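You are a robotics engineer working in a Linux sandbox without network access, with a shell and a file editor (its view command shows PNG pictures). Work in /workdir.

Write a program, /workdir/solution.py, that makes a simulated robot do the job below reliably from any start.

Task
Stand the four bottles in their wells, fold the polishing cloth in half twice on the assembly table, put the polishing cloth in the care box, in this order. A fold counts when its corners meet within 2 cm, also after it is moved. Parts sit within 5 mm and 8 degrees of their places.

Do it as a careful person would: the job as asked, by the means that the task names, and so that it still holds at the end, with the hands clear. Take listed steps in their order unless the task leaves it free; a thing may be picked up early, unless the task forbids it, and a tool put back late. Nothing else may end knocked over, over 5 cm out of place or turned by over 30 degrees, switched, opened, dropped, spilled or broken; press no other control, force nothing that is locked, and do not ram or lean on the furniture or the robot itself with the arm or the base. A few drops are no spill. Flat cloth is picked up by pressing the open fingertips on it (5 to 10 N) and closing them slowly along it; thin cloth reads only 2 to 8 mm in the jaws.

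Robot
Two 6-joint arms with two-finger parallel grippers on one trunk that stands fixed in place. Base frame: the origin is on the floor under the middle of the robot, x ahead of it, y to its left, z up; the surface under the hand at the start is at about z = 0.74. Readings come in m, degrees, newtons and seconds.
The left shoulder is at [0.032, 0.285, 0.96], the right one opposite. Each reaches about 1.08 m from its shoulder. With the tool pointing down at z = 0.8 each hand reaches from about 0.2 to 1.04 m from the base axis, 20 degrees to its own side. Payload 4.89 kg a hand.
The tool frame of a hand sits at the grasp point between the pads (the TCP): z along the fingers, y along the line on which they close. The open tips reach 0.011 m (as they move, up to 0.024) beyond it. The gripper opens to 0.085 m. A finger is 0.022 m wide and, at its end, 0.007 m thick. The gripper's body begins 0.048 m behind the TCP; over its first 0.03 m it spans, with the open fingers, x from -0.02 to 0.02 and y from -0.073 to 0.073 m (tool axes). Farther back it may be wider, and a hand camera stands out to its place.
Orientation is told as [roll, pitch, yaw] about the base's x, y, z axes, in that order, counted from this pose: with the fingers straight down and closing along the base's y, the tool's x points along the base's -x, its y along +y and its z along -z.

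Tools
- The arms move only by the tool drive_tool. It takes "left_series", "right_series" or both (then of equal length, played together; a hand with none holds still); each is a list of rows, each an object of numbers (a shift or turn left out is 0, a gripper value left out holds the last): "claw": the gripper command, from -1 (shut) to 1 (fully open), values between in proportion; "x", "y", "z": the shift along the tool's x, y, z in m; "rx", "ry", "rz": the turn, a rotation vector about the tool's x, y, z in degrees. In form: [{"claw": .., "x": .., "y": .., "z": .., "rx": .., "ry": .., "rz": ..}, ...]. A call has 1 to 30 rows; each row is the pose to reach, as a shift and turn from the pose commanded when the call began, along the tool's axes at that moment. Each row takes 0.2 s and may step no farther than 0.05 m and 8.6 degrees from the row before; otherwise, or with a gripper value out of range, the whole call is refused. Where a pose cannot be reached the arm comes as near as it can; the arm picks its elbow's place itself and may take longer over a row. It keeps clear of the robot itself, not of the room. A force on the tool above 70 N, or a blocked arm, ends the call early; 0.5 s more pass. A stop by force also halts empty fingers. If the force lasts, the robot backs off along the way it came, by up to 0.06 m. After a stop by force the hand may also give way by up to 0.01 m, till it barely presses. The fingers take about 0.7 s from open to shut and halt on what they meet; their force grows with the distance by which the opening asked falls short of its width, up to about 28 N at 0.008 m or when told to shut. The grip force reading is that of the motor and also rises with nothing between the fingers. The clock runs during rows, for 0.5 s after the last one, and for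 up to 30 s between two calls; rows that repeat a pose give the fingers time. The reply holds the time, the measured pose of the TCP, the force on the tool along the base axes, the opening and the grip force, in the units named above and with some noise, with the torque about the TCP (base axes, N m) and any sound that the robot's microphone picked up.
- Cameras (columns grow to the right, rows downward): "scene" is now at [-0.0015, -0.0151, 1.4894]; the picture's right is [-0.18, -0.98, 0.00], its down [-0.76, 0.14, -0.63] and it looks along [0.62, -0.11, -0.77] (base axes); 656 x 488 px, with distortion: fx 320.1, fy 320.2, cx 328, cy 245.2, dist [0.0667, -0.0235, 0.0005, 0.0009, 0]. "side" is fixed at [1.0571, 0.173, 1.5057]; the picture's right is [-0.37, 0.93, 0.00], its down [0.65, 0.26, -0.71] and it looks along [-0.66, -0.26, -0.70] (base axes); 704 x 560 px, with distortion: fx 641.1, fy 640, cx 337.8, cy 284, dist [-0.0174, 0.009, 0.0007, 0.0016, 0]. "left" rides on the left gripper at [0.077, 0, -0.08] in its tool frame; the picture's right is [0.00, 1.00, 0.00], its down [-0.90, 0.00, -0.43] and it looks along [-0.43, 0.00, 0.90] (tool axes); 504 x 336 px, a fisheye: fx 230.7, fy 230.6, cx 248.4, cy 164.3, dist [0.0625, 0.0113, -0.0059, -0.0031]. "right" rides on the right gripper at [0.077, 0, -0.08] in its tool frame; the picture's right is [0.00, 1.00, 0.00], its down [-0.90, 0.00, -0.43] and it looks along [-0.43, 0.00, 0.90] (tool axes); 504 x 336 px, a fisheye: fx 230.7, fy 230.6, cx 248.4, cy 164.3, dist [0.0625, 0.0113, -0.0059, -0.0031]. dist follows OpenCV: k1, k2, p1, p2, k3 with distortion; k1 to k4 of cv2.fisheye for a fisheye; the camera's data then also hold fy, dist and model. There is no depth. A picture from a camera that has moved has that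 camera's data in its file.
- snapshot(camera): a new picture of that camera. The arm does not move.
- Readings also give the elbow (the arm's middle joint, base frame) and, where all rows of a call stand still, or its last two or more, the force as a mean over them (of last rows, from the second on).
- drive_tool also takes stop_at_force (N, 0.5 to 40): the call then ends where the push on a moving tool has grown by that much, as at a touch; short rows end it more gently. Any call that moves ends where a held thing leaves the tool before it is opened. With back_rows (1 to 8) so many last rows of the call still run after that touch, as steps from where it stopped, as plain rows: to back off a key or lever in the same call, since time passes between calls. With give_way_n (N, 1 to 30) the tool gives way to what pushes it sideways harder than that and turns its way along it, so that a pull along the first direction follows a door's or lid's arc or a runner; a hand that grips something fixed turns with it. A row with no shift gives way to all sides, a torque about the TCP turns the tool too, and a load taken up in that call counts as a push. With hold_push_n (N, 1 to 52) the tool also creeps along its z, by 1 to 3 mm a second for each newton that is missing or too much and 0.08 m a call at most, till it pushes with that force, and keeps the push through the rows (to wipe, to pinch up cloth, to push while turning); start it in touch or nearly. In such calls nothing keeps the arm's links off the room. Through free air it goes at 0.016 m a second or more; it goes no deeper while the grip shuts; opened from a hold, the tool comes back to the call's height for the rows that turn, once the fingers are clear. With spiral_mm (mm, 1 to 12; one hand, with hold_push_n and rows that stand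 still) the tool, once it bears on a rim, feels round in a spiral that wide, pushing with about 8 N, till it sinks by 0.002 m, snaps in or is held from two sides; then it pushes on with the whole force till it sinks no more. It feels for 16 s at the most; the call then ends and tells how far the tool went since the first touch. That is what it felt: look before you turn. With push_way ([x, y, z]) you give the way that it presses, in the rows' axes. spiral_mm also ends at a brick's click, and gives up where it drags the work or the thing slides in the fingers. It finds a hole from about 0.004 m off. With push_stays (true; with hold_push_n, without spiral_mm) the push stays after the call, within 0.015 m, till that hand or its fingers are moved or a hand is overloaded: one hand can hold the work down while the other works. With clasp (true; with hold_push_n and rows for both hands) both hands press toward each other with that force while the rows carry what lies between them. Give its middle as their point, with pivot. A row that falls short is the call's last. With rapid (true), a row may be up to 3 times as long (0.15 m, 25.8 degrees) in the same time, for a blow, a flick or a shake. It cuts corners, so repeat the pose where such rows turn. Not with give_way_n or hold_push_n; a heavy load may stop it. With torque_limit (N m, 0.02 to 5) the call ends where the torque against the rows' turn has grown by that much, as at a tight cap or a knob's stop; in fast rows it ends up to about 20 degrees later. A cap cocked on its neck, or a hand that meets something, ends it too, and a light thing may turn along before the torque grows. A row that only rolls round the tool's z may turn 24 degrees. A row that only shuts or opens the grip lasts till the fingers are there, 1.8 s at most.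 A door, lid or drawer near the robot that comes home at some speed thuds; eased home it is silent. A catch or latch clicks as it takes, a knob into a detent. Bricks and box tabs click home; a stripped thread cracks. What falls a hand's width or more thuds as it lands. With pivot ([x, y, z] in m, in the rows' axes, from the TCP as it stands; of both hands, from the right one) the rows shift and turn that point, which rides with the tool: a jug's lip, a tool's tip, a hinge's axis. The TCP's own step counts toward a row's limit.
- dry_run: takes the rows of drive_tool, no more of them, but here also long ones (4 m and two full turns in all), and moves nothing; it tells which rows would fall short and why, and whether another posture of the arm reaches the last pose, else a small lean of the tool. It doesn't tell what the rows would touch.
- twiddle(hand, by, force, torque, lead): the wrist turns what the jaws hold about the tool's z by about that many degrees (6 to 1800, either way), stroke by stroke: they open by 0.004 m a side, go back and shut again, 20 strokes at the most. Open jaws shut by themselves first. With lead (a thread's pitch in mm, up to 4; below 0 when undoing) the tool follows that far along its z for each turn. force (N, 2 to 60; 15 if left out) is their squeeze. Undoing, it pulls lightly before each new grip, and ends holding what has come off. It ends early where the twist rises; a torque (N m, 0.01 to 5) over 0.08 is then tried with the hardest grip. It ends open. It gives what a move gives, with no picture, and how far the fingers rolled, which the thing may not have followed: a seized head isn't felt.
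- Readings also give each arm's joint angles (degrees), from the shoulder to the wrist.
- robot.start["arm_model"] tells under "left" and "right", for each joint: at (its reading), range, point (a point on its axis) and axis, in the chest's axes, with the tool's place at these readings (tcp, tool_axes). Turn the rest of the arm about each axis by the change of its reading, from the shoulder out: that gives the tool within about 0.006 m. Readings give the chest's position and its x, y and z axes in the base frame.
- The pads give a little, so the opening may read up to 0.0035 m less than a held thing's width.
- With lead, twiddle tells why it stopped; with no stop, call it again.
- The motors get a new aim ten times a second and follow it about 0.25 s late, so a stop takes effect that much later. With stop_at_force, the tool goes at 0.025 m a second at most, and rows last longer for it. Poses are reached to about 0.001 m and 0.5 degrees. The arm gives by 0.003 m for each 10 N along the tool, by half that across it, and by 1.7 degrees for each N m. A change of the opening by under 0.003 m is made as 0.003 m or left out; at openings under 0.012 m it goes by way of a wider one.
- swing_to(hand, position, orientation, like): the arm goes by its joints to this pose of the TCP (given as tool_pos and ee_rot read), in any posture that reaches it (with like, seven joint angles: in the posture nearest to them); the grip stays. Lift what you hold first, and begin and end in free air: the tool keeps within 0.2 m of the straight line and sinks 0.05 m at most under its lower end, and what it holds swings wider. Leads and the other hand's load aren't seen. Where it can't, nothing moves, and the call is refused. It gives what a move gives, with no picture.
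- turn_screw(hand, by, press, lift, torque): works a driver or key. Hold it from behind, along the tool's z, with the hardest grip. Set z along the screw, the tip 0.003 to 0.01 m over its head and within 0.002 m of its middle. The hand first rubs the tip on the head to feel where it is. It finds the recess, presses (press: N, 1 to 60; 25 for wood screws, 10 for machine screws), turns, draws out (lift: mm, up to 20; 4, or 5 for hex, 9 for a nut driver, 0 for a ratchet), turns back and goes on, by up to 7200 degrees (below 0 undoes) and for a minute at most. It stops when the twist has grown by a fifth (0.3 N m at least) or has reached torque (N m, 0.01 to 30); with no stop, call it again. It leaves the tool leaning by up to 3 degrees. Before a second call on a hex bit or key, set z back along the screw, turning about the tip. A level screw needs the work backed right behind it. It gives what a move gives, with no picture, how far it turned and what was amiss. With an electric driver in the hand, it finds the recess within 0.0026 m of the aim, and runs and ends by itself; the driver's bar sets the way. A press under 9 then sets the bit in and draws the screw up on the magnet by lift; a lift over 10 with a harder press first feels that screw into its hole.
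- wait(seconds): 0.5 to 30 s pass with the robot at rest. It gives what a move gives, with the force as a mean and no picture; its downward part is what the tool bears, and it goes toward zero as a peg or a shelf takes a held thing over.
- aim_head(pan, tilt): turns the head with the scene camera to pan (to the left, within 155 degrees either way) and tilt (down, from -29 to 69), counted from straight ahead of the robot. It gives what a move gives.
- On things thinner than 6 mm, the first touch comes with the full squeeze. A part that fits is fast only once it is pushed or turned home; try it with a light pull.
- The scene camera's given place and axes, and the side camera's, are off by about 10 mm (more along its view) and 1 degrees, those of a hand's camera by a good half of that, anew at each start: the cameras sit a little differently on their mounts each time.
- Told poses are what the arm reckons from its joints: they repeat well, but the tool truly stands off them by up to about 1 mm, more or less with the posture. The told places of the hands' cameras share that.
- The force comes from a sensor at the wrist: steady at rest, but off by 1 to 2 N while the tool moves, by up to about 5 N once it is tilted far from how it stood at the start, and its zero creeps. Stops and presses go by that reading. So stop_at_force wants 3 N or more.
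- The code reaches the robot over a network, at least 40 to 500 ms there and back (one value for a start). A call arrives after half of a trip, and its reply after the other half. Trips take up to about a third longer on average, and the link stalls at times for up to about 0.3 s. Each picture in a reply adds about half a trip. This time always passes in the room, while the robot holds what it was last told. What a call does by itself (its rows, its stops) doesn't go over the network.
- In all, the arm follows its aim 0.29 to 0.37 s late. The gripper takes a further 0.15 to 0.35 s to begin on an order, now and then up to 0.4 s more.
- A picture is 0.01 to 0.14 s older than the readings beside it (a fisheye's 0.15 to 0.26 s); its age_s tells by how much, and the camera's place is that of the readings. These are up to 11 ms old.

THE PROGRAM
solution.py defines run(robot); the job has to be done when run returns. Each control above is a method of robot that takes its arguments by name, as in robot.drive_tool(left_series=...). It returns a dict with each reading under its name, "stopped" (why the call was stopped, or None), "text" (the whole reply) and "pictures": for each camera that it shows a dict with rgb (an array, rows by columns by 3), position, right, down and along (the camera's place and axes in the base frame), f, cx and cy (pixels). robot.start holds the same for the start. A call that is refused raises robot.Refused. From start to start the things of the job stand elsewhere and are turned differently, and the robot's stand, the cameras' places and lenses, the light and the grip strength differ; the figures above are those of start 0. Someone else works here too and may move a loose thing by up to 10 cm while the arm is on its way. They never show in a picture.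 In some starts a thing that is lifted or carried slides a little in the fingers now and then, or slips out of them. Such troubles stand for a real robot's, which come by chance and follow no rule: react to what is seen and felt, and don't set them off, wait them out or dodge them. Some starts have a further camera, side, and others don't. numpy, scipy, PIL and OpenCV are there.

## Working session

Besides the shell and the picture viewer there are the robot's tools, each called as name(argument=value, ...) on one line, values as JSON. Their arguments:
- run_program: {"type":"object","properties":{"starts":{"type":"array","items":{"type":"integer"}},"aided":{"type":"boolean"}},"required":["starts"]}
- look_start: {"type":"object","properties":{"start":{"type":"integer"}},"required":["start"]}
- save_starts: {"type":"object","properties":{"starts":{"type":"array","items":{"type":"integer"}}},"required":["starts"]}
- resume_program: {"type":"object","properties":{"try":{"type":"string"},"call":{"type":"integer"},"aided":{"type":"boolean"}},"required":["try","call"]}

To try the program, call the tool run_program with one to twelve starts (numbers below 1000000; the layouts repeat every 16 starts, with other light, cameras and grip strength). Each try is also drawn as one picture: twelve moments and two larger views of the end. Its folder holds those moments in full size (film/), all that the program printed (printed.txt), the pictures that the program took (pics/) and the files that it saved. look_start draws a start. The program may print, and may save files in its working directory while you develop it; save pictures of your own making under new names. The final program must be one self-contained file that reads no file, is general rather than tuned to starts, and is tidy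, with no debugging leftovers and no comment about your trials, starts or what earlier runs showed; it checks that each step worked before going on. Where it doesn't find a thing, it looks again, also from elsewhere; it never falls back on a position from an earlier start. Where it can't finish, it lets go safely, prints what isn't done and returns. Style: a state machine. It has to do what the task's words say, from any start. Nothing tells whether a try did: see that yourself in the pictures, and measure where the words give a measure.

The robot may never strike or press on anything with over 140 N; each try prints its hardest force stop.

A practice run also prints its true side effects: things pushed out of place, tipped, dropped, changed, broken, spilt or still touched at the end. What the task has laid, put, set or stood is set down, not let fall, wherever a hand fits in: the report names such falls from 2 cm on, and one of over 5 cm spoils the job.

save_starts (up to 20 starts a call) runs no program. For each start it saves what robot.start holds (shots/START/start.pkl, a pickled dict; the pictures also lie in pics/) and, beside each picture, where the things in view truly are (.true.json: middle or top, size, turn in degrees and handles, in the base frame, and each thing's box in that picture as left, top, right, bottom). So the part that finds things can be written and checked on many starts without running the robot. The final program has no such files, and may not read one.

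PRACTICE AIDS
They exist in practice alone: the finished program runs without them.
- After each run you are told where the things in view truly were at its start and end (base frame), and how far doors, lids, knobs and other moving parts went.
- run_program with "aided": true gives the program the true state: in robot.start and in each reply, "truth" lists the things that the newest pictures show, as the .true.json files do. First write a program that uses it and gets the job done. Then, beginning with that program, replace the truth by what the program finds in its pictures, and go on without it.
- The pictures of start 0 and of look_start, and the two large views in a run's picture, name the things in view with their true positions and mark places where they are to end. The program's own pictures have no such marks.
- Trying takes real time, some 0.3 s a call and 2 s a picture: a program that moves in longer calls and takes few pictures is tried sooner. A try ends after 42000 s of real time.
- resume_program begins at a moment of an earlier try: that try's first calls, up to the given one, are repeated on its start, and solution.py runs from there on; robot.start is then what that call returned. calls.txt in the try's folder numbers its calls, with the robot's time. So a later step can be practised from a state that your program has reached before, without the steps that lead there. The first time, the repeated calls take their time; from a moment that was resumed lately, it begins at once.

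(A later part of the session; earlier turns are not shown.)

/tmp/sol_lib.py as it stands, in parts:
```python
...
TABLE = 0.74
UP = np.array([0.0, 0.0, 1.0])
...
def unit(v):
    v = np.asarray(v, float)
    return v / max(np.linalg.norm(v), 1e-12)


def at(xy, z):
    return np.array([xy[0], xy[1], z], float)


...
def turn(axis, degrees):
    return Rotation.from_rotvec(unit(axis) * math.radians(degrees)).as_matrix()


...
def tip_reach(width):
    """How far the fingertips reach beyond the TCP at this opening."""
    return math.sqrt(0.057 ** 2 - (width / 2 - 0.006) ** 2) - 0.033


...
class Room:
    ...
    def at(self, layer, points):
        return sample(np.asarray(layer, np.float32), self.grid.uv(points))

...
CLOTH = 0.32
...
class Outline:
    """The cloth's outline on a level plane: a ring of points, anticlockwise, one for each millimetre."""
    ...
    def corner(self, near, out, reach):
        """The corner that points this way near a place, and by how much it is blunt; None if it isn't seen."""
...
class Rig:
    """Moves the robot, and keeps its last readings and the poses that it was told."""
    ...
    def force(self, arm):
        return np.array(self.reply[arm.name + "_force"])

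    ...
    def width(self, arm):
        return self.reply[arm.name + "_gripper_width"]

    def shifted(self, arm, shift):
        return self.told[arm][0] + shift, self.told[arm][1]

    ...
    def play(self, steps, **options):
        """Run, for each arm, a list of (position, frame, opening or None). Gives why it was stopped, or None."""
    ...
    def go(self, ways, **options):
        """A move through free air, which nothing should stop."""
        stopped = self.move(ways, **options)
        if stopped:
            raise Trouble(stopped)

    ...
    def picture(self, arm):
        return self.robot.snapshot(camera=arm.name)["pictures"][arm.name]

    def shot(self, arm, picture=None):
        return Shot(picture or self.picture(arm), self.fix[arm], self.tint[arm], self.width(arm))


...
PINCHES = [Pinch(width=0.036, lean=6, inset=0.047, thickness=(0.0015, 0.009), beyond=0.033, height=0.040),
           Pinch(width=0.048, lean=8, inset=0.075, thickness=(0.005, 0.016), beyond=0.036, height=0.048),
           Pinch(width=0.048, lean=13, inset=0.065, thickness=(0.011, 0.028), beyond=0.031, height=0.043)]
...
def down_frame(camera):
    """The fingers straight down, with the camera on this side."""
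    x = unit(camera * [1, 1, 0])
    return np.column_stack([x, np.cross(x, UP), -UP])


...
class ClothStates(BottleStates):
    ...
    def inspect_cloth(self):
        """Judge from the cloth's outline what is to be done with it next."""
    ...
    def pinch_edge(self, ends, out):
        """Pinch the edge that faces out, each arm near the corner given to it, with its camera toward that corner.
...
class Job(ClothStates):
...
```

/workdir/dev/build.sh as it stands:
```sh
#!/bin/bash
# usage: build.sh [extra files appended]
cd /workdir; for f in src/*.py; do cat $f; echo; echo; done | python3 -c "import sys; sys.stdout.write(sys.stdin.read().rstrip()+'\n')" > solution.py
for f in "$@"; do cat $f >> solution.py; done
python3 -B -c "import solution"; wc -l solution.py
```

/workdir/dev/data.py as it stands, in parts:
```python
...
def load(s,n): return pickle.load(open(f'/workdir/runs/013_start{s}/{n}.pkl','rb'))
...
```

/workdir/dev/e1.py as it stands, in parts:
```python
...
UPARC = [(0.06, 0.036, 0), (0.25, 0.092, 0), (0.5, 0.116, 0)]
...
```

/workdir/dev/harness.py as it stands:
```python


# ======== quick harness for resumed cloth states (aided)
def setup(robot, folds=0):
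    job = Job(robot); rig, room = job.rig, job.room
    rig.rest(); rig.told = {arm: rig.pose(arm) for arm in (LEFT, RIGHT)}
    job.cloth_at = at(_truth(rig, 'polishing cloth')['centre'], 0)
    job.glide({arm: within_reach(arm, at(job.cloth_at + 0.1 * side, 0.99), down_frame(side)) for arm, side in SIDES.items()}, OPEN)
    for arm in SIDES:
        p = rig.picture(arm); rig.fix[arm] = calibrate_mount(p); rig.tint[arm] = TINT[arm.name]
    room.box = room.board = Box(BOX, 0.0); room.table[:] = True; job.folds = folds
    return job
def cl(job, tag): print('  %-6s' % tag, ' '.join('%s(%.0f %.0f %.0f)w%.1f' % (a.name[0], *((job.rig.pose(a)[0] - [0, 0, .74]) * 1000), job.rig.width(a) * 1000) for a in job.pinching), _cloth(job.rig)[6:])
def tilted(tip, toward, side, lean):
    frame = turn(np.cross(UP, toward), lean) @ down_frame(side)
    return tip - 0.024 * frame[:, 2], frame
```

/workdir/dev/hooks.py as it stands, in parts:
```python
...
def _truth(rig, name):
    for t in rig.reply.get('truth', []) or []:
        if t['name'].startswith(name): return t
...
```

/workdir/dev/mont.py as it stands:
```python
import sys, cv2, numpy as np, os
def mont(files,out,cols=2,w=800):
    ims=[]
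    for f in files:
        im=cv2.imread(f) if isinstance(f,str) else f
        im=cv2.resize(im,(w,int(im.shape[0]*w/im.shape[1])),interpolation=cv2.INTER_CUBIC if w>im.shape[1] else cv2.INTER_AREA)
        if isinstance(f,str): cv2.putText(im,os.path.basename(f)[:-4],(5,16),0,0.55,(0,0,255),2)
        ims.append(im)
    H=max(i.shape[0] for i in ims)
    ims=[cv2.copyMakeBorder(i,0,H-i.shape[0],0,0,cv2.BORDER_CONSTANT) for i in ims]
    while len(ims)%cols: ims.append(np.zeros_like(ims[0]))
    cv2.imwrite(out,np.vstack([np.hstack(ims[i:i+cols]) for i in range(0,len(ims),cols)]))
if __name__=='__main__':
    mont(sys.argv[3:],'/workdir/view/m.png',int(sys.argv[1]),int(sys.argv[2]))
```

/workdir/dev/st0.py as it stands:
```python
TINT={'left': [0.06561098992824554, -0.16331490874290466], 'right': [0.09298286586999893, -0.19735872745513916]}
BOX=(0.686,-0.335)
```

```bash
cd /workdir && cat runs/016_start0/printed.txt; cat runs/015_start0/printed.txt | cut -c1-330 | tail -75
```

```text
  flat    (448 -60 3) (443 263 3) (756 272 3) (756 -44 3) open 0.99 top 0.748
  pinch  l(750 229 26)w3.2 r(750 2 26)w4.4 (458 -56 3) (454 265 3) (755 274 17) (761 -30 17) open 0.95 top 0.766
  apex   l(613 218 140)w2.9 r(616 -6 140)w4.4 (454 -56 3) (455 265 3) (623 262 130) (618 -41 129) open 0.59 top 0.876
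  lowers [array([457., 266.]), array([455., -56.])]
  down   l(556 216 122)w2.9 r(554 -12 123)w4.4 (454 -56 3) (455 265 3) (566 258 108) (547 -45 113) open 0.51 top 0.859
  down   l(523 214 68)w2.9 r(521 -14 69)w4.4 (454 -56 3) (454 265 3) (522 258 57) (511 -47 64) open 0.48 top 0.808
  down   l(505 213 36)w2.9 r(503 -15 37)w4.4 (452 -56 3) (454 265 3) (492 257 38) (506 -48 22) open 0.48 top 0.778
  rel    l(502 213 41)w17.7 r(500 -16 41)w18.4 (453 -56 3) (454 265 3) (481 258 41) (498 -52 29) open 0.48 top 0.781
  rel    l(466 213 66)w17.7 r(464 -16 66)w18.4 (451 -56 3) (454 265 3) (442 258 7) (431 -51 11) open 0.53 top 0.764
  rel    l(467 212 146)w17.7 r(465 -16 147)w18.4 (451 -56 3) (454 265 3) (442 258 7) (431 -51 11) open 0.53 top 0.764
      play {'stop_at_force': 5} | r [ 0.687  -0.2533  0.8248] F[0.2 0.3 0.9] w0.0405 stopped in row 9 (right hand): the force on the tool changed by as muc
[  357 real, t  72.4, call 41, pic 14] check_well 
     m0.82
[  359 real, t  72.4, call 42, pic 15] choose_bottle sealer
    polish slant 0 merit 0.041 w 0.056 [ 0.6129 -0.1713  0.8085] [ 0.  0. 75.]
[  360 real, t  72.4, call 42, pic 15] take_bottle polish
      play {'stop_at_force': 5} | r [ 0.6124 -0.1721  0.8079] F[-0.2  0.1  0.1] w0.0564 
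    hold pic 17 found-planned [-1.6  0.   0. ] 1.0 deg m1.00  w 0.0333 ('err', array([-0.4, -0.9, -1.8]), 0, 0.4)
[  412 real, t  83.5, call 49, pic 17] insert_bottle polish
    hold pic 18 found-planned [-1.4  0.  -0. ] 0.9 deg m1.00  w 0.0333 ('err', array([-0.5, -1.5, -1.7]), 0, 0.2)
      play {'stop_at_force': 5} | r [ 0.687  -0.3714  0.8123] F[-0.4  0.8  0.8] w0.0333 stopped in row 9 (right hand): the force on the tool changed by as muc
[  491 real, t  97.0, call 57, pic 19] check_well 
     m0.71
[  494 real, t  97.0, call 58, pic 20] choose_bottle polish
    filler slant 0 merit 0.041 w 0.050 [ 0.4712 -0.1794  0.8076] [ 0.  0. 75.]
[  494 real, t  97.0, call 58, pic 20] take_bottle filler
      play {'stop_at_force': 5} | r [ 0.4709 -0.1791  0.8068] F[ 0.2  0.4 -0.1] w0.0503 
    hold pic 22 found-planned [ 1.   0.  -5.8] 3.0 deg m1.00 ADOPTED w 0.0289 ('err', array([-1.1, -3.4,  2.5]), 0, 2.6)
[  547 real, t 108.2, call 65, pic 22] insert_bottle filler
    hold pic 23 found-planned [ 1.4  0.  -5.9] 2.8 deg m0.88  w 0.0289 ('err', array([-0.7, -3.2,  2.4]), 3, 0.3)
      play {'stop_at_force': 5} | r [ 0.6869 -0.418   0.8111] F[ 0.3 -0.2  0.7] w0.0289 stopped in row 9 (right hand): the force on the tool changed by as muc
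[  618 real, t 123.0, call 73, pic 24] check_well 
     m0.71
[  620 real, t 123.0, call 74, pic 25] choose_bottle filler
[  620 real, t 123.0, call 74, pic 25] find_cloth 
[  636 real, t 126.8, call 77, pic 27] inspect_cloth 
    seen None area 0.0176 errors [] stowed False CLOTH (608 180 4) (549 93 2) (456 205 4) (628 50 11) open 0.20 top 0.823
[  653 real, t 130.9, call 80, pic 29] spread_cloth 
      play {} | l [0.463  0.1893 0.7758] F[ 0.2 -0.2  0.4] w0.0464 | r [0.6117 0.0612 0.7787] F[ 0.  -0.1 -0.3] w0.0464 
      play {} | l [0.4632 0.1894 0.7611] F[0.2 1.8 4.9] w0.0464 | r [0.6112 0.0615 0.7626] F[-0.3  0.4 -0.1] w0.0464 
      play {} | l [0.4632 0.1894 0.7611] F[0.4 1.6 5.1] w0.0464 | r [0.6112 0.0612 0.7617] F[-0.2  0.6  1.9] w0.0464 
      play {} | l [0.4631 0.1894 0.7638] F[-1.  -0.7  7.9] w0.0036 | r [0.611  0.0613 0.764 ] F[-1.3 -0.7  5.3] w0.0029 
    pinch call 87 pic 31 | l [0.4631 0.1894 0.7638] F[-1.  -0.7  7.9] w0.0036 | r [0.611  0.0613 0.764 ] F[-1.3 -0.7  5.3] w0.0029 CLOTH (608 180 3) (549 93 2) (457 208 6) (629 52 11) open 0.19 top 0.823
    carry call 88 pic 31 | l [0.3604 0.2064 1.0903] F[-0.1  1.  -0.2] w0.0036 | r [0.3598 0.012  1.0918] F[ 0.2  0.5 -0.5] w0.0029 CLOTH (309 -31 74) (275 215 87) (360 226 332) (360 -8 338) open 0.17 top 1.113
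      play {'stop_at_force': 3} | l [0.3607 0.2347 1.0897] F[ 0.4 -0.3 -0.7] w0.0036 | r [ 0.3598 -0.0168  1.0916] F[-0.1  0.9 -0.5] w0.0029 stopped in row 8 (left hand): the force on the tool changed by as much
    carry call 90 pic 31 | l [0.7151 0.236  0.772 ] F[-0.1 -0.7 -0.1] w0.0036 | r [ 0.7149 -0.0171  0.7713] F[-0.3  1.1 -0.4] w0.0029 CLOTH (449 -60 3) (444 263 3) (715 256 15) (715 -37 18) open 0.81 top 0.795
    release call 92 pic 31  CLOTH (448 -60 3) (443 263 3) (756 272 3) (756 -44 3) open 0.99 top 0.748
    span (np.float64(0.2515087871228359), "stopped in row 8 (left hand): the force on the tool changed by as much as was asked; the commanded pose now lies on the row's line, as far along as the tool got")
[  840 real, t 153.2, call 92, pic 31] inspect_cloth 
    seen ('(451 -56) (758 -43) (760 276) (446 263)', array([307., 318., 314., 319.])) area 0.0978 errors [0.] stowed False CLOTH (448 -60 3) (443 263 3) (756 272 3) (756 -44 3) open 0.99 top 0.748
[  851 real, t 155.9, call 95, pic 33] first_fold 
      play {} | l [0.7495 0.2287 0.7772] F[ 0.3  0.6 -0.8] w0.0365 | r [0.75   0.0003 0.7764] F[-0.3  0.1  0.4] w0.0359 
      play {} | l [0.7498 0.2289 0.7644] F[-0.7  0.5  6.3] w0.0365 | r [0.7509 0.0005 0.7647] F[-0.3 -1.   7.3] w0.0365 
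      play {} | l [0.7498 0.2285 0.7664] F[-2.2 -1.1  7.8] w0.0032 | r [0.7498 0.001  0.7663] F[-2.9  0.6 10.1] w0.0044 
    pinch call 101 pic 35 | l [0.7498 0.2285 0.7664] F[-2.2 -1.1  7.8] w0.0032 | r [0.7498 0.001  0.7663] F[-2.9  0.6 10.1] w0.0044 CLOTH (456 -55 3) (454 266 3) (753 274 18) (757 -34 12) open 0.95 top 0.764
    carry call 102 pic 35 | l [0.6149 0.2187 0.8699] F[ 0.2 -0.3  0.4] w0.0029 | r [ 0.6173 -0.0079  0.8695] F[ 0.1  1.3 -0.7] w0.0044 CLOTH (454 -56 3) (454 266 3) (619 265 121) (614 -43 116) open 0.60 top 0.867
    carry call 105 pic 37 | l [0.4891 0.2133 0.7803] F[ 1.3 -1.5 -0.2] w0.0029 | r [ 0.4879 -0.0151  0.78  ] F[ 0.3  2.4 -0.3] w0.0044 CLOTH (440 -55 3) (455 265 3) (485 260 33) (481 -49 25) open 0.51 top 0.776
    release call 107 pic 37  CLOTH (440 -55 3) (455 265 3) (471 262 10) (456 -51 15) open 0.51 top 0.762
    lower [array([456., 267.]), array([455., -55.])]
[ 1028 real, t 171.5, call 107, pic 37] inspect_cloth 
    seen ('(443 -52) (602 -49) (619 267) (457 266)', array([159., 317., 161., 318.])) area 0.0500 errors [  0.   1.   8.  13. -22.] stowed False CLOTH (440 -55 3) (455 265 3) (471 262 10) (456 -51 15) open 0.51 top 0.762
[ 1038 real, t 173.4, call 110, pic 39] second_fold 
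      play {} | l [0.5294 0.2494 0.7772] F[ 0.8  0.7 -0.1] w0.0485 
      play {} | l [0.5303 0.2496 0.7642] F[-1.2  1.3  8.6] w0.0492 
      play {} | l [0.5314 0.2488 0.7672] F[-0.1 -1.5 13.3] w0.0116 
    pinch call 116 pic 40 | l [0.5314 0.2488 0.7672] F[-0.1 -1.5 13.3] w0.0116 CLOTH (440 -36 3) (468 283 3) (486 261 45) (455 -33 15) open 0.50 top 0.785
    carry call 117 pic 40 | l [0.5245 0.1151 0.8696] F[ 0.4  0.5 -1.3] w0.0101 CLOTH (440 -36 3) (470 158 103) (475 109 143) (455 -33 15) open 0.31 top 0.883
    carry call 119 pic 41 | l [0.5178 0.0004 0.7872] F[0.7 1.  0.2] w0.0101 CLOTH (439 -39 3) (457 41 31) (469 -4 62) (454 -37 13) open 0.26 top 0.811
    release call 121 pic 41  CLOTH (439 -39 3) (439 -23 25) (457 -39 14) (453 -37 9) open 0.27 top 0.782
    lower [array([442., -32.])]
[ 1212 real, t 194.0, call 121, pic 41] inspect_cloth 
    seen ('(443 -37) (605 -41) (616 108) (452 123)', array([162., 150., 164., 160.])) area 0.0256 errors [ 0.  5. -4.] stowed False CLOTH (439 -39 3) (439 -23 25) (457 -39 14) (453 -37 9) open 0.27 top 0.782
[ 1224 real, t 198.0, call 124, pic 43] check_box 
[ 1242 real, t 206.0, call 127, pic 44] stow_cloth 
      play {} | r [0.4602 0.0253 0.7795] F[-0.1  0.9 -1.1] w0.0481 
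      play {} | r [0.4603 0.0255 0.7671] F[-1.1 -1.3  7.8] w0.0488 
      play {} | r [0.4624 0.0264 0.7718] F[ 2.4 -0.1 13.4] w0.0144 
    pinch call 132 pic 45 | r [0.4624 0.0264 0.7718] F[ 2.4 -0.1 13.4] w0.0144 CLOTH (429 -23 4) (460 -18 57) (447 -33 28) (443 -30 25) open 0.25 top 0.797
    carry call 133 pic 45 | r [0.5305 0.0215 1.0398] F[-0.2  0.3 -0.8] w0.0108 CLOTH (491 -25 284) (541 -23 323) (529 -41 298) (515 -36 298) open 0.11 top 1.063
    carry call 134 pic 45 | r [ 0.5895 -0.3511  0.9205] F[-0.1  0.2 -0.7] w0.0108 CLOTH (553 -400 164) (603 -395 203) (591 -414 178) (577 -410 178) open 0.10 top 0.943
    carry call 135 pic 45 | r [ 0.4843 -0.3517  0.8016] F[1.4 0.6 2.8] w0.0108 CLOTH (453 -405 38) (494 -395 85) (474 -414 59) (469 -411 55) open 0.23 top 0.825
    release call 137 pic 45  CLOTH (467 -423 19) (463 -407 40) (474 -420 30) (469 -419 25) open 0.26 top 0.796
[ 1441 real, t 226.8, call 137, pic 45] check_result 
    seen ('(467 -420) (621 -416) (615 -262) (451 -265)', array([154., 154., 164., 156.])) area 0.0256 errors [ 0.  5. -4.] stowed True CLOTH (467 -423 19) (463 -407 40) (474 -420 30) (469 -419 25) open 0.26 top 0.796
[ 1450 real, t 230.6, call 139, pic 46] finish 
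```

```bash
cd /workdir && mkdir -p dev/queue && cat > dev/p.py <<'EOF'
def _claim():
    import glob, os
    for f in sorted(glob.glob('/workdir/dev/queue/*.q')):
        try: os.rename(f, f + '.done')
        except OSError: continue
        s = open(f + '.done').read(); print('QUEUE', os.path.basename(f), time.strftime('%H:%M:%S')); exec(s, globals()); return
    raise SystemExit('no queue')
_run = run
def run(robot):
    _claim(); _run(robot); print('END', time.strftime('%H:%M:%S'))
EOF
cat > dev/queue/e2a.q <<'EOF'
PAR = [dict(beyond=0.031, up=UPARC, down=[[(0.78, 0.100, -25)], [(0.86, 0.077, -35), (0.93, 0.05, -42)], [(1.0, 0.02, -45)]],
            release=[(0.016, 0.0, 0.002), (None, 0.035, 0.025), (None, 0.0, 0.08)])]
EOF
cat > dev/queue/e2b.q <<'EOF'
PAR = [dict(beyond=0.022, up=UPARC, down=[[(0.78, 0.100, -25)], [(0.86, 0.077, -35), (0.93, 0.05, -45)], [(1.0, 0.017, -50)]],
            release=[(0.02, 0.0, 0.004), (None, 0.03, 0.012), (None, 0.0, 0.08)])]
EOF
dev/build.sh dev/hooks.py dev/harness.py dev/st0.py dev/e1.py dev/p.py; python3 - <<'EOF'
import json,glob
f=sorted(glob.glob('/workdir/shots/0/pics/*scene*.true.json'))[0]
for t in json.load(open(f)) if isinstance(json.load(open(f)),list) else json.load(open(f)).get('things',[]):
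    if 'cloth' in t['name']: print(t)
EOF
```

```text
2090 solution.py
{'name': 'polishing cloth', 'centre': [0.538, 0.115, 0.765], 'corners': [[0.456, 0.205, 0.744], [0.431, 0.088, 0.743], [0.628, 0.05, 0.751], [0.628, 0.154, 0.743]], 'top_z': 0.823, 'own_corners': [[0.608, 0.18, 0.744], [0.549, 0.093, 0.742], [0.456, 0.205, 0.744], [0.628, 0.05, 0.751]], 'lies_open': 0.2, 'box': [223, 244, 281, 311]}
```

resume_program(try="015_start0", call=92, aided=true)

```text
start 0: the program ran to its end; ended at 180 s after 24 calls; force stops 0; side effects: care cloth is still touched; picture: runs/017_start0/film.png
truly, at the start (base frame, m): sealer bottle middle [0.554, -0.173, 0.806], turned 78.0 degrees; cleaner bottle middle [0.687, -0.127, 0.814], turned -17.0 degrees; polish bottle middle [0.613, -0.171, 0.799], turned -77.0 degrees; filler bottle middle [0.471, -0.179, 0.793], turned 16.0 degrees; polishing cloth middle [0.538, 0.115, 0.765], its own corners [[0.608, 0.18, 0.744], [0.549, 0.093, 0.742], [0.456, 0.205, 0.744], [0.628, 0.05, 0.751]], 20% lying open; assembly table top [0.76, -0.14, 0.74], turned -90.0 degrees; care box top [0.534, -0.335, 0.756], turned -90.0 degrees; care box middle [0.57, -0.335, 0.774], turned -90.0 degrees; care kit board middle [0.57, -0.28, 0.746], turned -90.0 degrees
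truly, at the end (base frame, m): sealer bottle middle [0.687, -0.253, 0.81], turned 118.0 degrees; cleaner bottle middle [0.687, -0.312, 0.818], turned -6.0 degrees; polish bottle middle [0.687, -0.371, 0.803], turned -87.0 degrees; filler bottle middle [0.687, -0.421, 0.797], turned 26.0 degrees; polishing cloth middle [0.506, 0.095, 0.766], its own corners [[0.435, -0.061, 0.743], [0.455, 0.26, 0.743], [0.423, 0.23, 0.743], [0.448, -0.048, 0.879]], 46% lying open; assembly table top [0.76, -0.14, 0.74], turned -90.0 degrees; care kit board middle [0.57, -0.28, 0.746], turned -90.0 degrees; care box middle [0.57, -0.335, 0.774], turned -90.0 degrees; blue tile middle [0.475, 0.23, 0.444], turned -177.0 degrees; blue tile middle [0.475, 0.15, 0.444], turned -93.0 degrees
QUEUE e2a.q 10:50:04
  flat    (448 -60 3) (443 263 3) (756 272 3) (756 -44 3) open 0.99 top 0.748
  pinch  l(750 229 26)w3.2 r(750 2 26)w4.4 (457 -55 3) (455 266 3) (752 274 19) (759 -32 15) open 0.95 top 0.766
  apex   l(614 218 139)w2.9 r(615 -6 140)w4.4 (453 -55 3) (455 265 3) (623 263 130) (616 -41 128) open 0.59 top 0.875
  lowers [array([456., 267.]), array([455., -55.])]
  down   l(534 217 121)w2.9 r(534 -11 123)w4.4 (453 -55 3) (455 265 3) (526 261 111) (543 -46 114) open 0.50 top 0.859
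  down   l(489 214 68)w2.9 r(488 -14 69)w4.4 (453 -55 3) (455 265 3) (488 260 61) (500 -49 63) open 0.48 top 0.809
  down   l(470 214 37)w2.9 r(469 -15 38)w4.4 (453 -55 3) (455 265 3) (460 252 23) (478 -50 26) open 0.48 top 0.776
  rel    l(470 213 39)w15.6 r(469 -16 40)w16.3 (453 -55 3) (455 265 3) (454 248 23) (482 -50 34) open 0.48 top 0.774
  rel    l(435 213 64)w15.6 r(434 -16 64)w16.3 (445 -56 3) (456 266 3) (445 255 14) (449 -51 56) open 0.50 top 0.797
  rel    l(435 213 143)w15.6 r(434 -16 144)w16.3 (435 -61 3) (455 260 3) (423 230 3) (448 -48 139) open 0.46 top 0.879
END 10:54:44
```

resume_program(try="015_start0", call=92, aided=true)

```text
start 0: the program ran to its end; ended at 181 s after 24 calls; force stops 0; side effects: none; picture: runs/018_start0/film.png
truly, at the start (base frame, m): sealer bottle middle [0.554, -0.173, 0.806], turned 78.0 degrees; cleaner bottle middle [0.687, -0.127, 0.814], turned -17.0 degrees; polish bottle middle [0.613, -0.171, 0.799], turned -77.0 degrees; filler bottle middle [0.471, -0.179, 0.793], turned 16.0 degrees; polishing cloth middle [0.538, 0.115, 0.765], its own corners [[0.608, 0.18, 0.744], [0.549, 0.093, 0.742], [0.456, 0.205, 0.744], [0.628, 0.05, 0.751]], 20% lying open; assembly table top [0.76, -0.14, 0.74], turned -90.0 degrees; care box top [0.534, -0.335, 0.756], turned -90.0 degrees; care box middle [0.57, -0.335, 0.774], turned -90.0 degrees; care kit board middle [0.57, -0.28, 0.746], turned -90.0 degrees
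truly, at the end (base frame, m): sealer bottle middle [0.687, -0.253, 0.81], turned 118.0 degrees; cleaner bottle middle [0.687, -0.312, 0.818], turned -6.0 degrees; polish bottle middle [0.687, -0.371, 0.803], turned -87.0 degrees; filler bottle middle [0.687, -0.421, 0.797], turned 26.0 degrees; polishing cloth middle [0.525, 0.107, 0.747], its own corners [[0.454, -0.056, 0.743], [0.456, 0.265, 0.743], [0.438, 0.251, 0.753], [0.448, -0.054, 0.755]], 52% lying open; assembly table top [0.76, -0.14, 0.74], turned -90.0 degrees; care kit board middle [0.57, -0.28, 0.746], turned -90.0 degrees; care box middle [0.57, -0.335, 0.774], turned -90.0 degrees; blue tile middle [0.475, 0.23, 0.444], turned -177.0 degrees; blue tile middle [0.475, 0.15, 0.444], turned -93.0 degrees
QUEUE e2b.q 10:56:23
  flat    (448 -60 3) (443 263 3) (756 272 3) (756 -44 3) open 0.99 top 0.748
  pinch  l(750 229 26)w3.2 r(750 2 26)w4.4 (458 -56 3) (454 265 3) (755 274 17) (761 -33 14) open 0.95 top 0.765
  apex   l(609 218 140)w2.9 r(611 -6 140)w4.4 (455 -56 3) (454 264 3) (619 262 130) (613 -43 127) open 0.59 top 0.873
  lowers [array([456., 266.]), array([456., -56.])]
  down   l(528 216 121)w2.9 r(527 -12 123)w4.4 (455 -56 3) (454 264 3) (520 260 111) (539 -48 115) open 0.49 top 0.859
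  down   l(480 213 67)w2.9 r(479 -15 68)w4.4 (455 -56 3) (454 264 3) (480 259 59) (498 -50 67) open 0.48 top 0.807
  down   l(460 212 32)w2.9 r(459 -16 34)w4.4 (454 -56 3) (455 263 3) (456 253 24) (479 -50 36) open 0.48 top 0.776
  rel    l(460 212 36)w19.6 r(459 -17 37)w20.3 (454 -56 3) (456 265 3) (447 251 22) (489 -49 31) open 0.49 top 0.773
  rel    l(430 213 48)w19.6 r(429 -17 49)w20.3 (454 -56 3) (456 265 3) (438 251 13) (448 -54 15) open 0.52 top 0.762
  rel    l(429 212 128)w19.6 r(429 -17 129)w20.3 (454 -56 3) (456 265 3) (438 251 13) (448 -54 15) open 0.52 top 0.762
END 11:00:18
```

```bash
cd /workdir && cat dev/vw.py; ls runs/017_start0 runs/017_start0/film runs/017_start0/pics | head -70
```

```text
import sys; sys.path.insert(0,'/workdir/dev')
from data import *
S=lib()
run=sys.argv[1]; ims=[]
for n in map(int,sys.argv[3:]):
    sh,t,l=rshot(S,run,n); k=2
    im=cv2.resize((np.clip(sh.rgb*1.15,0,255)).astype(np.uint8)[...,::-1],None,fx=k,fy=k,interpolation=cv2.INTER_CUBIC)
    c=tr(t or [],'polishing cloth')
    if c:
        for i,p in enumerate(c['own_corners']):
            u=tuple(int(round(v)) for v in (sh.lens.project(np.array(p))+0.5)*k-0.5); cv2.circle(im,u,2,(0,0,255),-1); cv2.putText(im,str(i),(u[0]+4,u[1]-4),0,0.5,(0,0,255))
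    cv2.putText(im,str(n),(10,30),0,1,(0,255,255),2)
    ims.append(im[:560,100:-100])
show(ims,int(sys.argv[2]),1860//int(sys.argv[2]) if int(sys.argv[2])>2 else 808)
runs/017_start0:
calls.txt
film
film.png
p001_left.pkl
p002_right.pkl
p003_left.pkl
p004_right.pkl
p005_left.pkl
p006_right.pkl
p007_left.pkl
p008_right.pkl
p009_left.pkl
p010_right.pkl
pics
printed.txt
solution.py

runs/017_start0/film:
00_152s.png
01_152s.png
02_161s.png
03_161s.png
04_161s.png
05_171s.png
06_171s.png
07_180s.png
08_180s.png
09_180s.png
10_180s.png
11_180s.png

runs/017_start0/pics:
119_left.json
119_left.png
120_right.json
120_right.png
123_left.json
123_left.png
124_right.json
124_right.png
126_left.json
126_left.png
127_right.json
127_right.png
133_left.json
133_left.png
134_right.json
134_right.png
138_left.json
138_left.png
139_right.json
139_right.png
```

View /workdir/runs/017_start0/film.png

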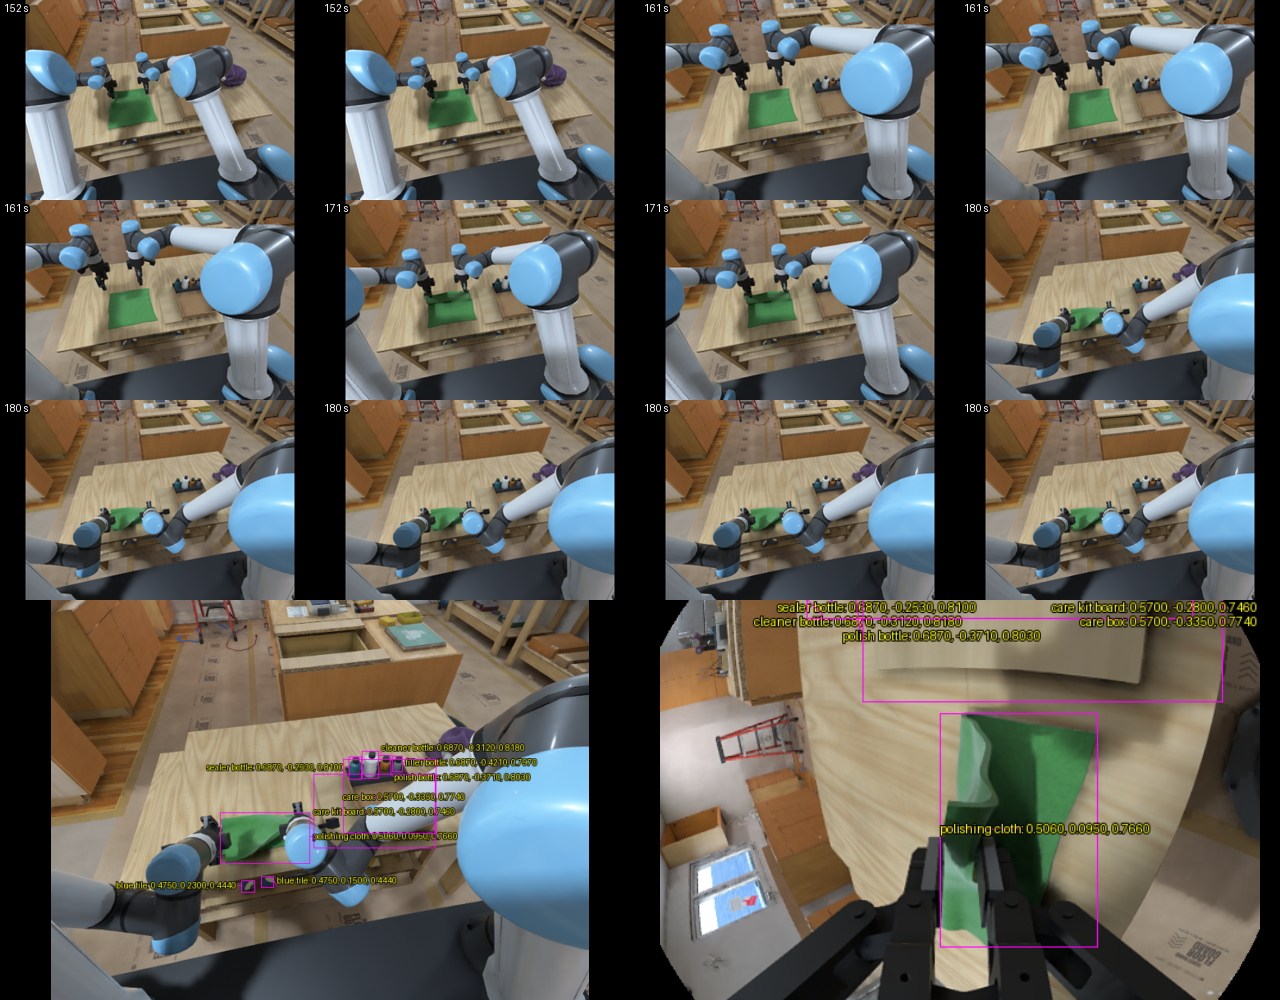

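```bash
cd /workdir && python3 dev/vw.py 018_start0 2 7 8 9 10 && cat dev/data.py | head -50
```

```text
import pickle,glob,sys,os,numpy as np,cv2
sys.path.insert(0,'/workdir/dev')
from mont import mont
np.set_printoptions(precision=4,suppress=True,linewidth=220)
def lib():
    ns={}
    src=''.join(open(f).read()+'\n\n' for f in sorted(glob.glob('/workdir/src/*.py')))
    open('/tmp/sol_lib.py','w').write(src)
    sys.path.insert(0,'/tmp'); sys.dont_write_bytecode=True
    import sol_lib; return sol_lib
STARTS=[17,20,21,22,23,26,27,28,29,30,31]
def load(s,n): return pickle.load(open(f'/workdir/runs/013_start{s}/{n}.pkl','rb'))
def tr(t,name,key='centre'):
    for x in t:
        if x['name'].startswith(name) and key in x: return x
def show(ims,cols=2,w=800): mont(ims,'/workdir/view/m.png',cols,w)
def fixes(S):
    f='/tmp/fixes.pkl'
    if not os.path.exists(f): pickle.dump({(s,h):S.calibrate_mount(load(s,'a_'+h)[0]) for s in STARTS+[19] for h in('left','right')},open(f,'wb'))
    return pickle.load(open(f,'rb'))
def shot(S,F,s,n,cache={}):
    h=n.split('_')[1]; p,t,l=load(s,n)
    if (s,h) not in cache: cache[s,h]=S.wood_tint(load(s,'a_'+h)[0])
    return S.Shot(p,F[s,h],cache[s,h],l[h+'_gripper_width'])
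def alltruth(s):
    T={}
    for n in('a_scene','a_left','a_right'):
        for x in load(s,n)[1]: T[x['name']+('_top' if 'top' in x else '')]=x
    return T
def rload(run,n):
    f=glob.glob(f'/workdir/runs/{run}/p{n:03d}_*.pkl')[0]; return (f.split('_')[-1][:-4],)+pickle.load(open(f,'rb'))
def rshot(S,run,n,tool=False):
    h,p,t,l,F,T=rload(run,n); return S.Shot(S.in_tool_frame(p) if tool else p,F[h],T[h],l[h+'_gripper_width']),t,l
def overlay(S,sh,bottles=(),k=3,mask=True):
    im=sh.rgb.astype(np.uint8)[...,::-1].copy()
    if mask: im[sh.known<0.5,0]=np.minimum(im[sh.known<0.5,0].astype(int)+50,255)
    im=cv2.resize(im,None,fx=k,fy=k,interpolation=cv2.INTER_CUBIC)
    for b in bottles:
        P,N=S.contour(b,sh.lens.place)
        for u in (sh.lens.project(b.foot+P)+0.5)*k-0.5: cv2.circle(im,tuple(int(round(v)) for v in u),2,(0,0,255),-1)
    return im
```

View /workdir/view/m.png

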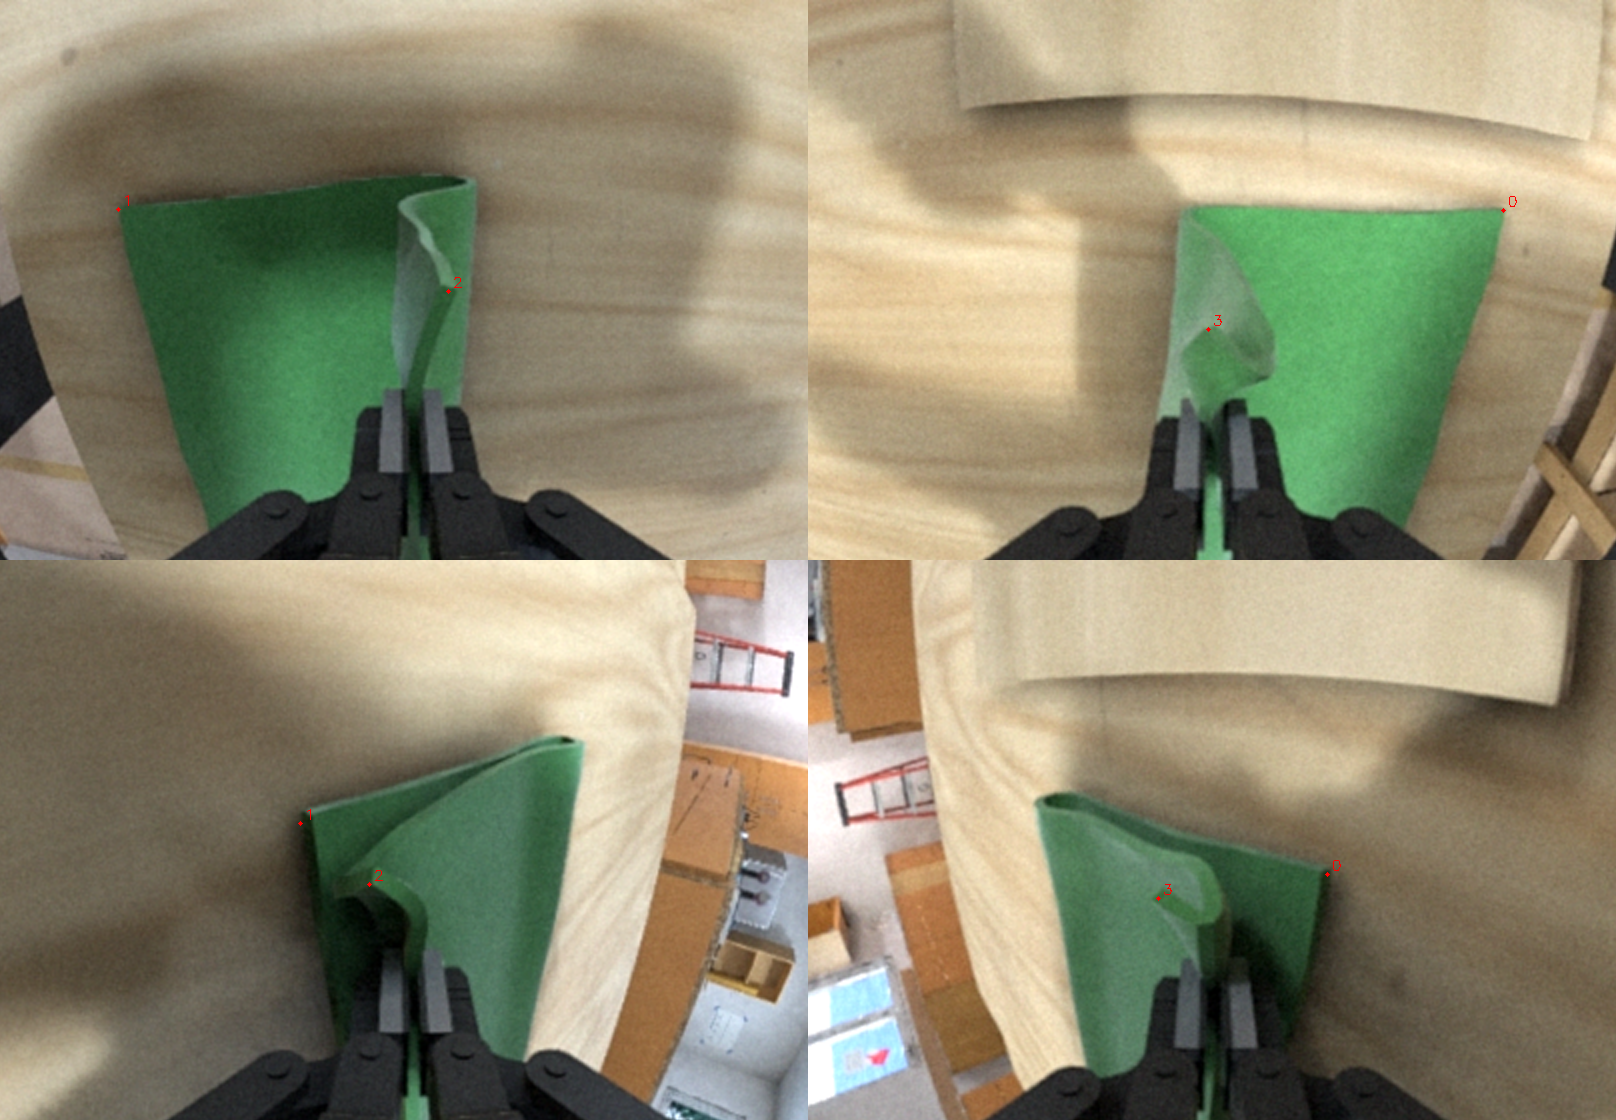

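```bash
cd /workdir && cat > dev/e3.py <<'EOF'
def pinpose(point, toward, side, lean, width):
    frame = turn(np.cross(UP, toward), lean) @ down_frame(side)
    across = frame[:, 1] * np.sign(frame[:, 1] @ toward)
    return point - tip_reach(width) * frame[:, 2] - width / 2 * across, frame
def _rel(job, tag):
    c = np.array(_truth(job.rig, 'polishing cloth')['own_corners']) * 1000
    pairs = [(3, 0), (2, 1)] if job.folds == 1 else [(1, 0), (2, 0), (3, 0)]
    print('  ==', tag, *['c%d-c%d %s' % (a, b, (c[a] - c[b]).round()) for a, b in pairs], 'max %.0f' % max(np.linalg.norm((c[a] - c[b])[:2]) for a, b in (pairs if job.folds == 1 else [(a, b) for a in range(4) for b in range(a)])))
def pin_release(self, ends, toward, P):
    rig = self.rig
    w0 = {arm: rig.width(arm) for arm in ends}
    for arm in ends: print('    F', rig.force(arm), end='')
    print()
    ways = {arm: [(*pinpose(point, toward, side, P['lean'], w), w) for w in np.linspace(max(0.013, w0[arm] + 0.005), P['open'], P['steps'])] for arm, (point, side) in ends.items()}
    for k in range(3):
        s = rig.play({arm: way + way[-1:] * 2 for arm, way in ways.items()})
        if not s: break
        print('    stop', s[:80]); done = min(rig.width(arm) for arm in ends)
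        ways = {arm: [p for p in way if p[2] > done] or way[-1:] for arm, way in ways.items()}
    cl(self, 'open')
    rig.go({arm: [rig.shifted(arm, 0.09 * UP)] for arm in ends}); self.pinching = []; cl(self, 'up')
def fold(self, hands, toward, aside):
    rig, pinch = self.rig, PINCHES[self.folds]; P = PAR[self.folds]
    vars(pinch).update(P.get('pinch', {}))
    if 'aside' in P: aside = P['aside'] * np.cross(UP, toward)
    assert self.pinch_edge({arm: (upper, side) for arm, (upper, _, side) in hands.items()}, toward)
    cl(self, 'pinch')
    starts = {arm: rig.told[arm][0] for arm in hands}; w = {arm: rig.width(arm) for arm in hands}
    def end(arm, lower): return lower + P['beyond'] * toward - (pinch.inset + P.get('tuck', 0)) * hands[arm][2] + aside
    def arc(arm, lower, marks):
        return [pinpose(at(starts[arm] + share * (end(arm, lower) - starts[arm]), TABLE + z), toward, hands[arm][2], lean, w[arm]) for share, z, lean in marks]
    rig.go({arm: arc(arm, hands[arm][1], P['up']) for arm in hands}, pause=1); cl(self, 'apex')
    lowers = {}
    for arm, (_, lower, side) in hands.items():
        lowers[arm] = Outline([rig.shot(arm)], TABLE + 0.004 + 0.003 * self.folds, lower, 0.13).corner(lower, unit(side - toward), 0.045)[0]
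    print('  lowers', [(c[:2] * 1000).round() for c in lowers.values()])
    for marks in P['down'] + [[(1.0, P['pin'], P['lean'])]]:
        rig.go({arm: arc(arm, lowers[arm], marks) for arm in hands}, step=0.03); cl(self, 'down')
    if P.get('pics'):
        for arm in hands: rig.picture(arm)
    pin_release(self, {arm: (at(end(arm, lowers[arm]), TABLE + P['pin']), hands[arm][2]) for arm in hands}, toward, P)
    self.folds += 1; _rel(self, 'fold')
    for arm in hands: rig.picture(arm)
    self.cloth_at = self.cloth_at - CLOTH / 4 * toward
Job.fold = fold
for _n in ('pinch', 'carry', 'release', 'inspect_cloth', 'first_fold', 'second_fold'): setattr(Job, _n, getattr(Job, _n).__wrapped__)
Rig.play = _play
UPARC = [(0.06, 0.036, 6), (0.25, 0.092, 6), (0.5, 0.116, 6)]
F1 = dict(beyond=0.034, up=UPARC, down=[[(0.78, 0.098, 6), (0.88, 0.07, 6), (0.96, 0.035, 8)]], pin=0.009, lean=10, open=0.05, steps=8)
FOLDS = 0
def run(robot):
    job = setup(robot, FOLDS); job.fold_is_true = lambda f: True
    for k in range(FOLDS, len(PAR)):
        job.inspect_cloth(); cl(job, 'start'); (job.first_fold, job.second_fold)[k]()
EOF
echo "PAR=[F1]" > dev/queue/e3a.q
echo "PAR=[dict(F1, pinch=dict(inset=0.024))]" > dev/queue/e3b.q
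echo "PAR=[dict(F1, pinch=dict(inset=0.024, width=0.028), beyond=0.026, open=0.043)]" > dev/queue/e3c.q
dev/build.sh dev/hooks.py dev/harness.py dev/st0.py dev/e3.py dev/p.py
```

```text
2112 solution.py
```

resume_program(try="015_start0", call=92, aided=true)

```text
start 0: the program ran to its end; ended at 179 s after 22 calls; force stops 0; side effects: none; picture: runs/019_start0/film.png
truly, at the start (base frame, m): sealer bottle middle [0.554, -0.173, 0.806], turned 78.0 degrees; cleaner bottle middle [0.687, -0.127, 0.814], turned -17.0 degrees; polish bottle middle [0.613, -0.171, 0.799], turned -77.0 degrees; filler bottle middle [0.471, -0.179, 0.793], turned 16.0 degrees; polishing cloth middle [0.538, 0.115, 0.765], its own corners [[0.608, 0.18, 0.744], [0.549, 0.093, 0.742], [0.456, 0.205, 0.744], [0.628, 0.05, 0.751]], 20% lying open; assembly table top [0.76, -0.14, 0.74], turned -90.0 degrees; care box top [0.534, -0.335, 0.756], turned -90.0 degrees; care box middle [0.57, -0.335, 0.774], turned -90.0 degrees; care kit board middle [0.57, -0.28, 0.746], turned -90.0 degrees
truly, at the end (base frame, m): sealer bottle middle [0.687, -0.253, 0.81], turned 118.0 degrees; cleaner bottle middle [0.687, -0.312, 0.818], turned -6.0 degrees; polish bottle middle [0.687, -0.371, 0.803], turned -87.0 degrees; filler bottle middle [0.687, -0.421, 0.797], turned 26.0 degrees; polishing cloth middle [0.526, 0.106, 0.746], its own corners [[0.449, -0.056, 0.743], [0.448, 0.261, 0.743], [0.448, 0.254, 0.749], [0.453, -0.055, 0.755]], 51% lying open; assembly table top [0.76, -0.14, 0.74], turned -90.0 degrees; care box top [0.534, -0.335, 0.756], turned -90.0 degrees; care kit board middle [0.57, -0.28, 0.746], turned -90.0 degrees; care box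 middle [0.57, -0.335, 0.774], turned -90.0 degrees; blue tile middle [0.475, 0.23, 0.444], turned -177.0 degrees; blue tile middle [0.475, 0.15, 0.444], turned -93.0 degrees; setting grid middle [0.58, -0.04, 0.436], turned -90.0 degrees
QUEUE e3a.q 11:03:09
  start   (448 -60 3) (443 263 3) (756 272 3) (756 -44 3) open 0.99 top 0.748
  pinch  l(750 229 26)w3.2 r(750 2 26)w4.4 (457 -56 3) (455 265 3) (752 275 18) (757 -34 12) open 0.95 top 0.765
  apex   l(615 218 140)w2.9 r(618 -6 140)w4.4 (453 -55 3) (455 265 3) (626 263 130) (613 -42 127) open 0.59 top 0.877
  lowers [array([456., 267.]), array([455., -55.])]
  down   l(502 214 59)w2.9 r(500 -15 60)w4.4 (453 -55 3) (455 265 3) (494 260 51) (490 -49 46) open 0.51 top 0.796
  down   l(493 213 33)w2.9 r(490 -15 34)w4.4 (448 -53 3) (450 261 3) (478 253 35) (481 -49 22) open 0.49 top 0.775
    F [ 1.7 -1.2  1.5]    F [0.8 1.8 1.7]
  open   l(469 213 34)w49.6 r(468 -16 35)w50.0 (449 -56 3) (448 261 3) (448 254 9) (478 -48 29) open 0.51 top 0.773
  up      (449 -56 3) (448 261 3) (448 254 9) (453 -55 14) open 0.51 top 0.761
  == fold c3-c0 [ 4.  1. 11.] c2-c1 [ 0. -7.  6.] max 7
END 11:06:12
```

resume_program(try="015_start0", call=92, aided=true)

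```text
start 0: the program ran to its end; ended at 179 s after 22 calls; force stops 0; side effects: none; picture: runs/020_start0/film.png
truly, at the start (base frame, m): sealer bottle middle [0.554, -0.173, 0.806], turned 78.0 degrees; cleaner bottle middle [0.687, -0.127, 0.814], turned -17.0 degrees; polish bottle middle [0.613, -0.171, 0.799], turned -77.0 degrees; filler bottle middle [0.471, -0.179, 0.793], turned 16.0 degrees; polishing cloth middle [0.538, 0.115, 0.765], its own corners [[0.608, 0.18, 0.744], [0.549, 0.093, 0.742], [0.456, 0.205, 0.744], [0.628, 0.05, 0.751]], 20% lying open; assembly table top [0.76, -0.14, 0.74], turned -90.0 degrees; care box top [0.534, -0.335, 0.756], turned -90.0 degrees; care box middle [0.57, -0.335, 0.774], turned -90.0 degrees; care kit board middle [0.57, -0.28, 0.746], turned -90.0 degrees
truly, at the end (base frame, m): sealer bottle middle [0.687, -0.253, 0.81], turned 118.0 degrees; cleaner bottle middle [0.687, -0.312, 0.818], turned -6.0 degrees; polish bottle middle [0.687, -0.371, 0.803], turned -87.0 degrees; filler bottle middle [0.687, -0.421, 0.797], turned 26.0 degrees; polishing cloth middle [0.535, 0.112, 0.746], its own corners [[0.458, -0.055, 0.743], [0.458, 0.265, 0.743], [0.454, 0.258, 0.747], [0.47, -0.049, 0.755]], 51% lying open; assembly table top [0.76, -0.14, 0.74], turned -90.0 degrees; care box top [0.534, -0.335, 0.756], turned -90.0 degrees; care kit board middle [0.57, -0.28, 0.746], turned -90.0 degrees; care box middle [0.57, -0.335, 0.774], turned -90.0 degrees; blue tile middle [0.475, 0.23, 0.444], turned -177.0 degrees; blue tile middle [0.475, 0.15, 0.444], turned -93.0 degrees; setting grid middle [0.58, -0.04, 0.436], turned -90.0 degrees
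QUEUE e3b.q 11:07:07
  start   (448 -60 3) (443 263 3) (756 272 3) (756 -44 3) open 0.99 top 0.748
  pinch  l(750 253 26)w4.4 r(750 -21 27)w4.0 (456 -52 3) (458 269 3) (748 264 11) (748 -42 5) open 0.96 top 0.754
  apex   l(615 241 139)w4.0 r(618 -30 140)w4.0 (456 -52 3) (458 269 3) (613 252 124) (616 -50 119) open 0.59 top 0.867
  lowers [array([459., 271.]), array([457., -52.])]
  down   l(505 241 59)w4.0 r(503 -35 60)w4.0 (456 -52 3) (458 269 3) (502 252 44) (500 -56 38) open 0.51 top 0.790
  down   l(495 240 33)w4.0 r(494 -35 34)w4.0 (458 -52 3) (457 265 3) (492 251 18) (491 -56 16) open 0.50 top 0.766
    F [0.2 0.2 0.9]    F [0.1 1.6 2.6]
  open   l(472 240 34)w50.3 r(470 -36 35)w50.0 (458 -55 3) (458 265 3) (471 253 33) (472 -48 15) open 0.51 top 0.773
  up      (458 -55 3) (458 265 3) (454 258 7) (470 -49 15) open 0.51 top 0.760
  == fold c3-c0 [12.  6. 12.] c2-c1 [-4. -7.  4.] max 13
END 11:10:32
```

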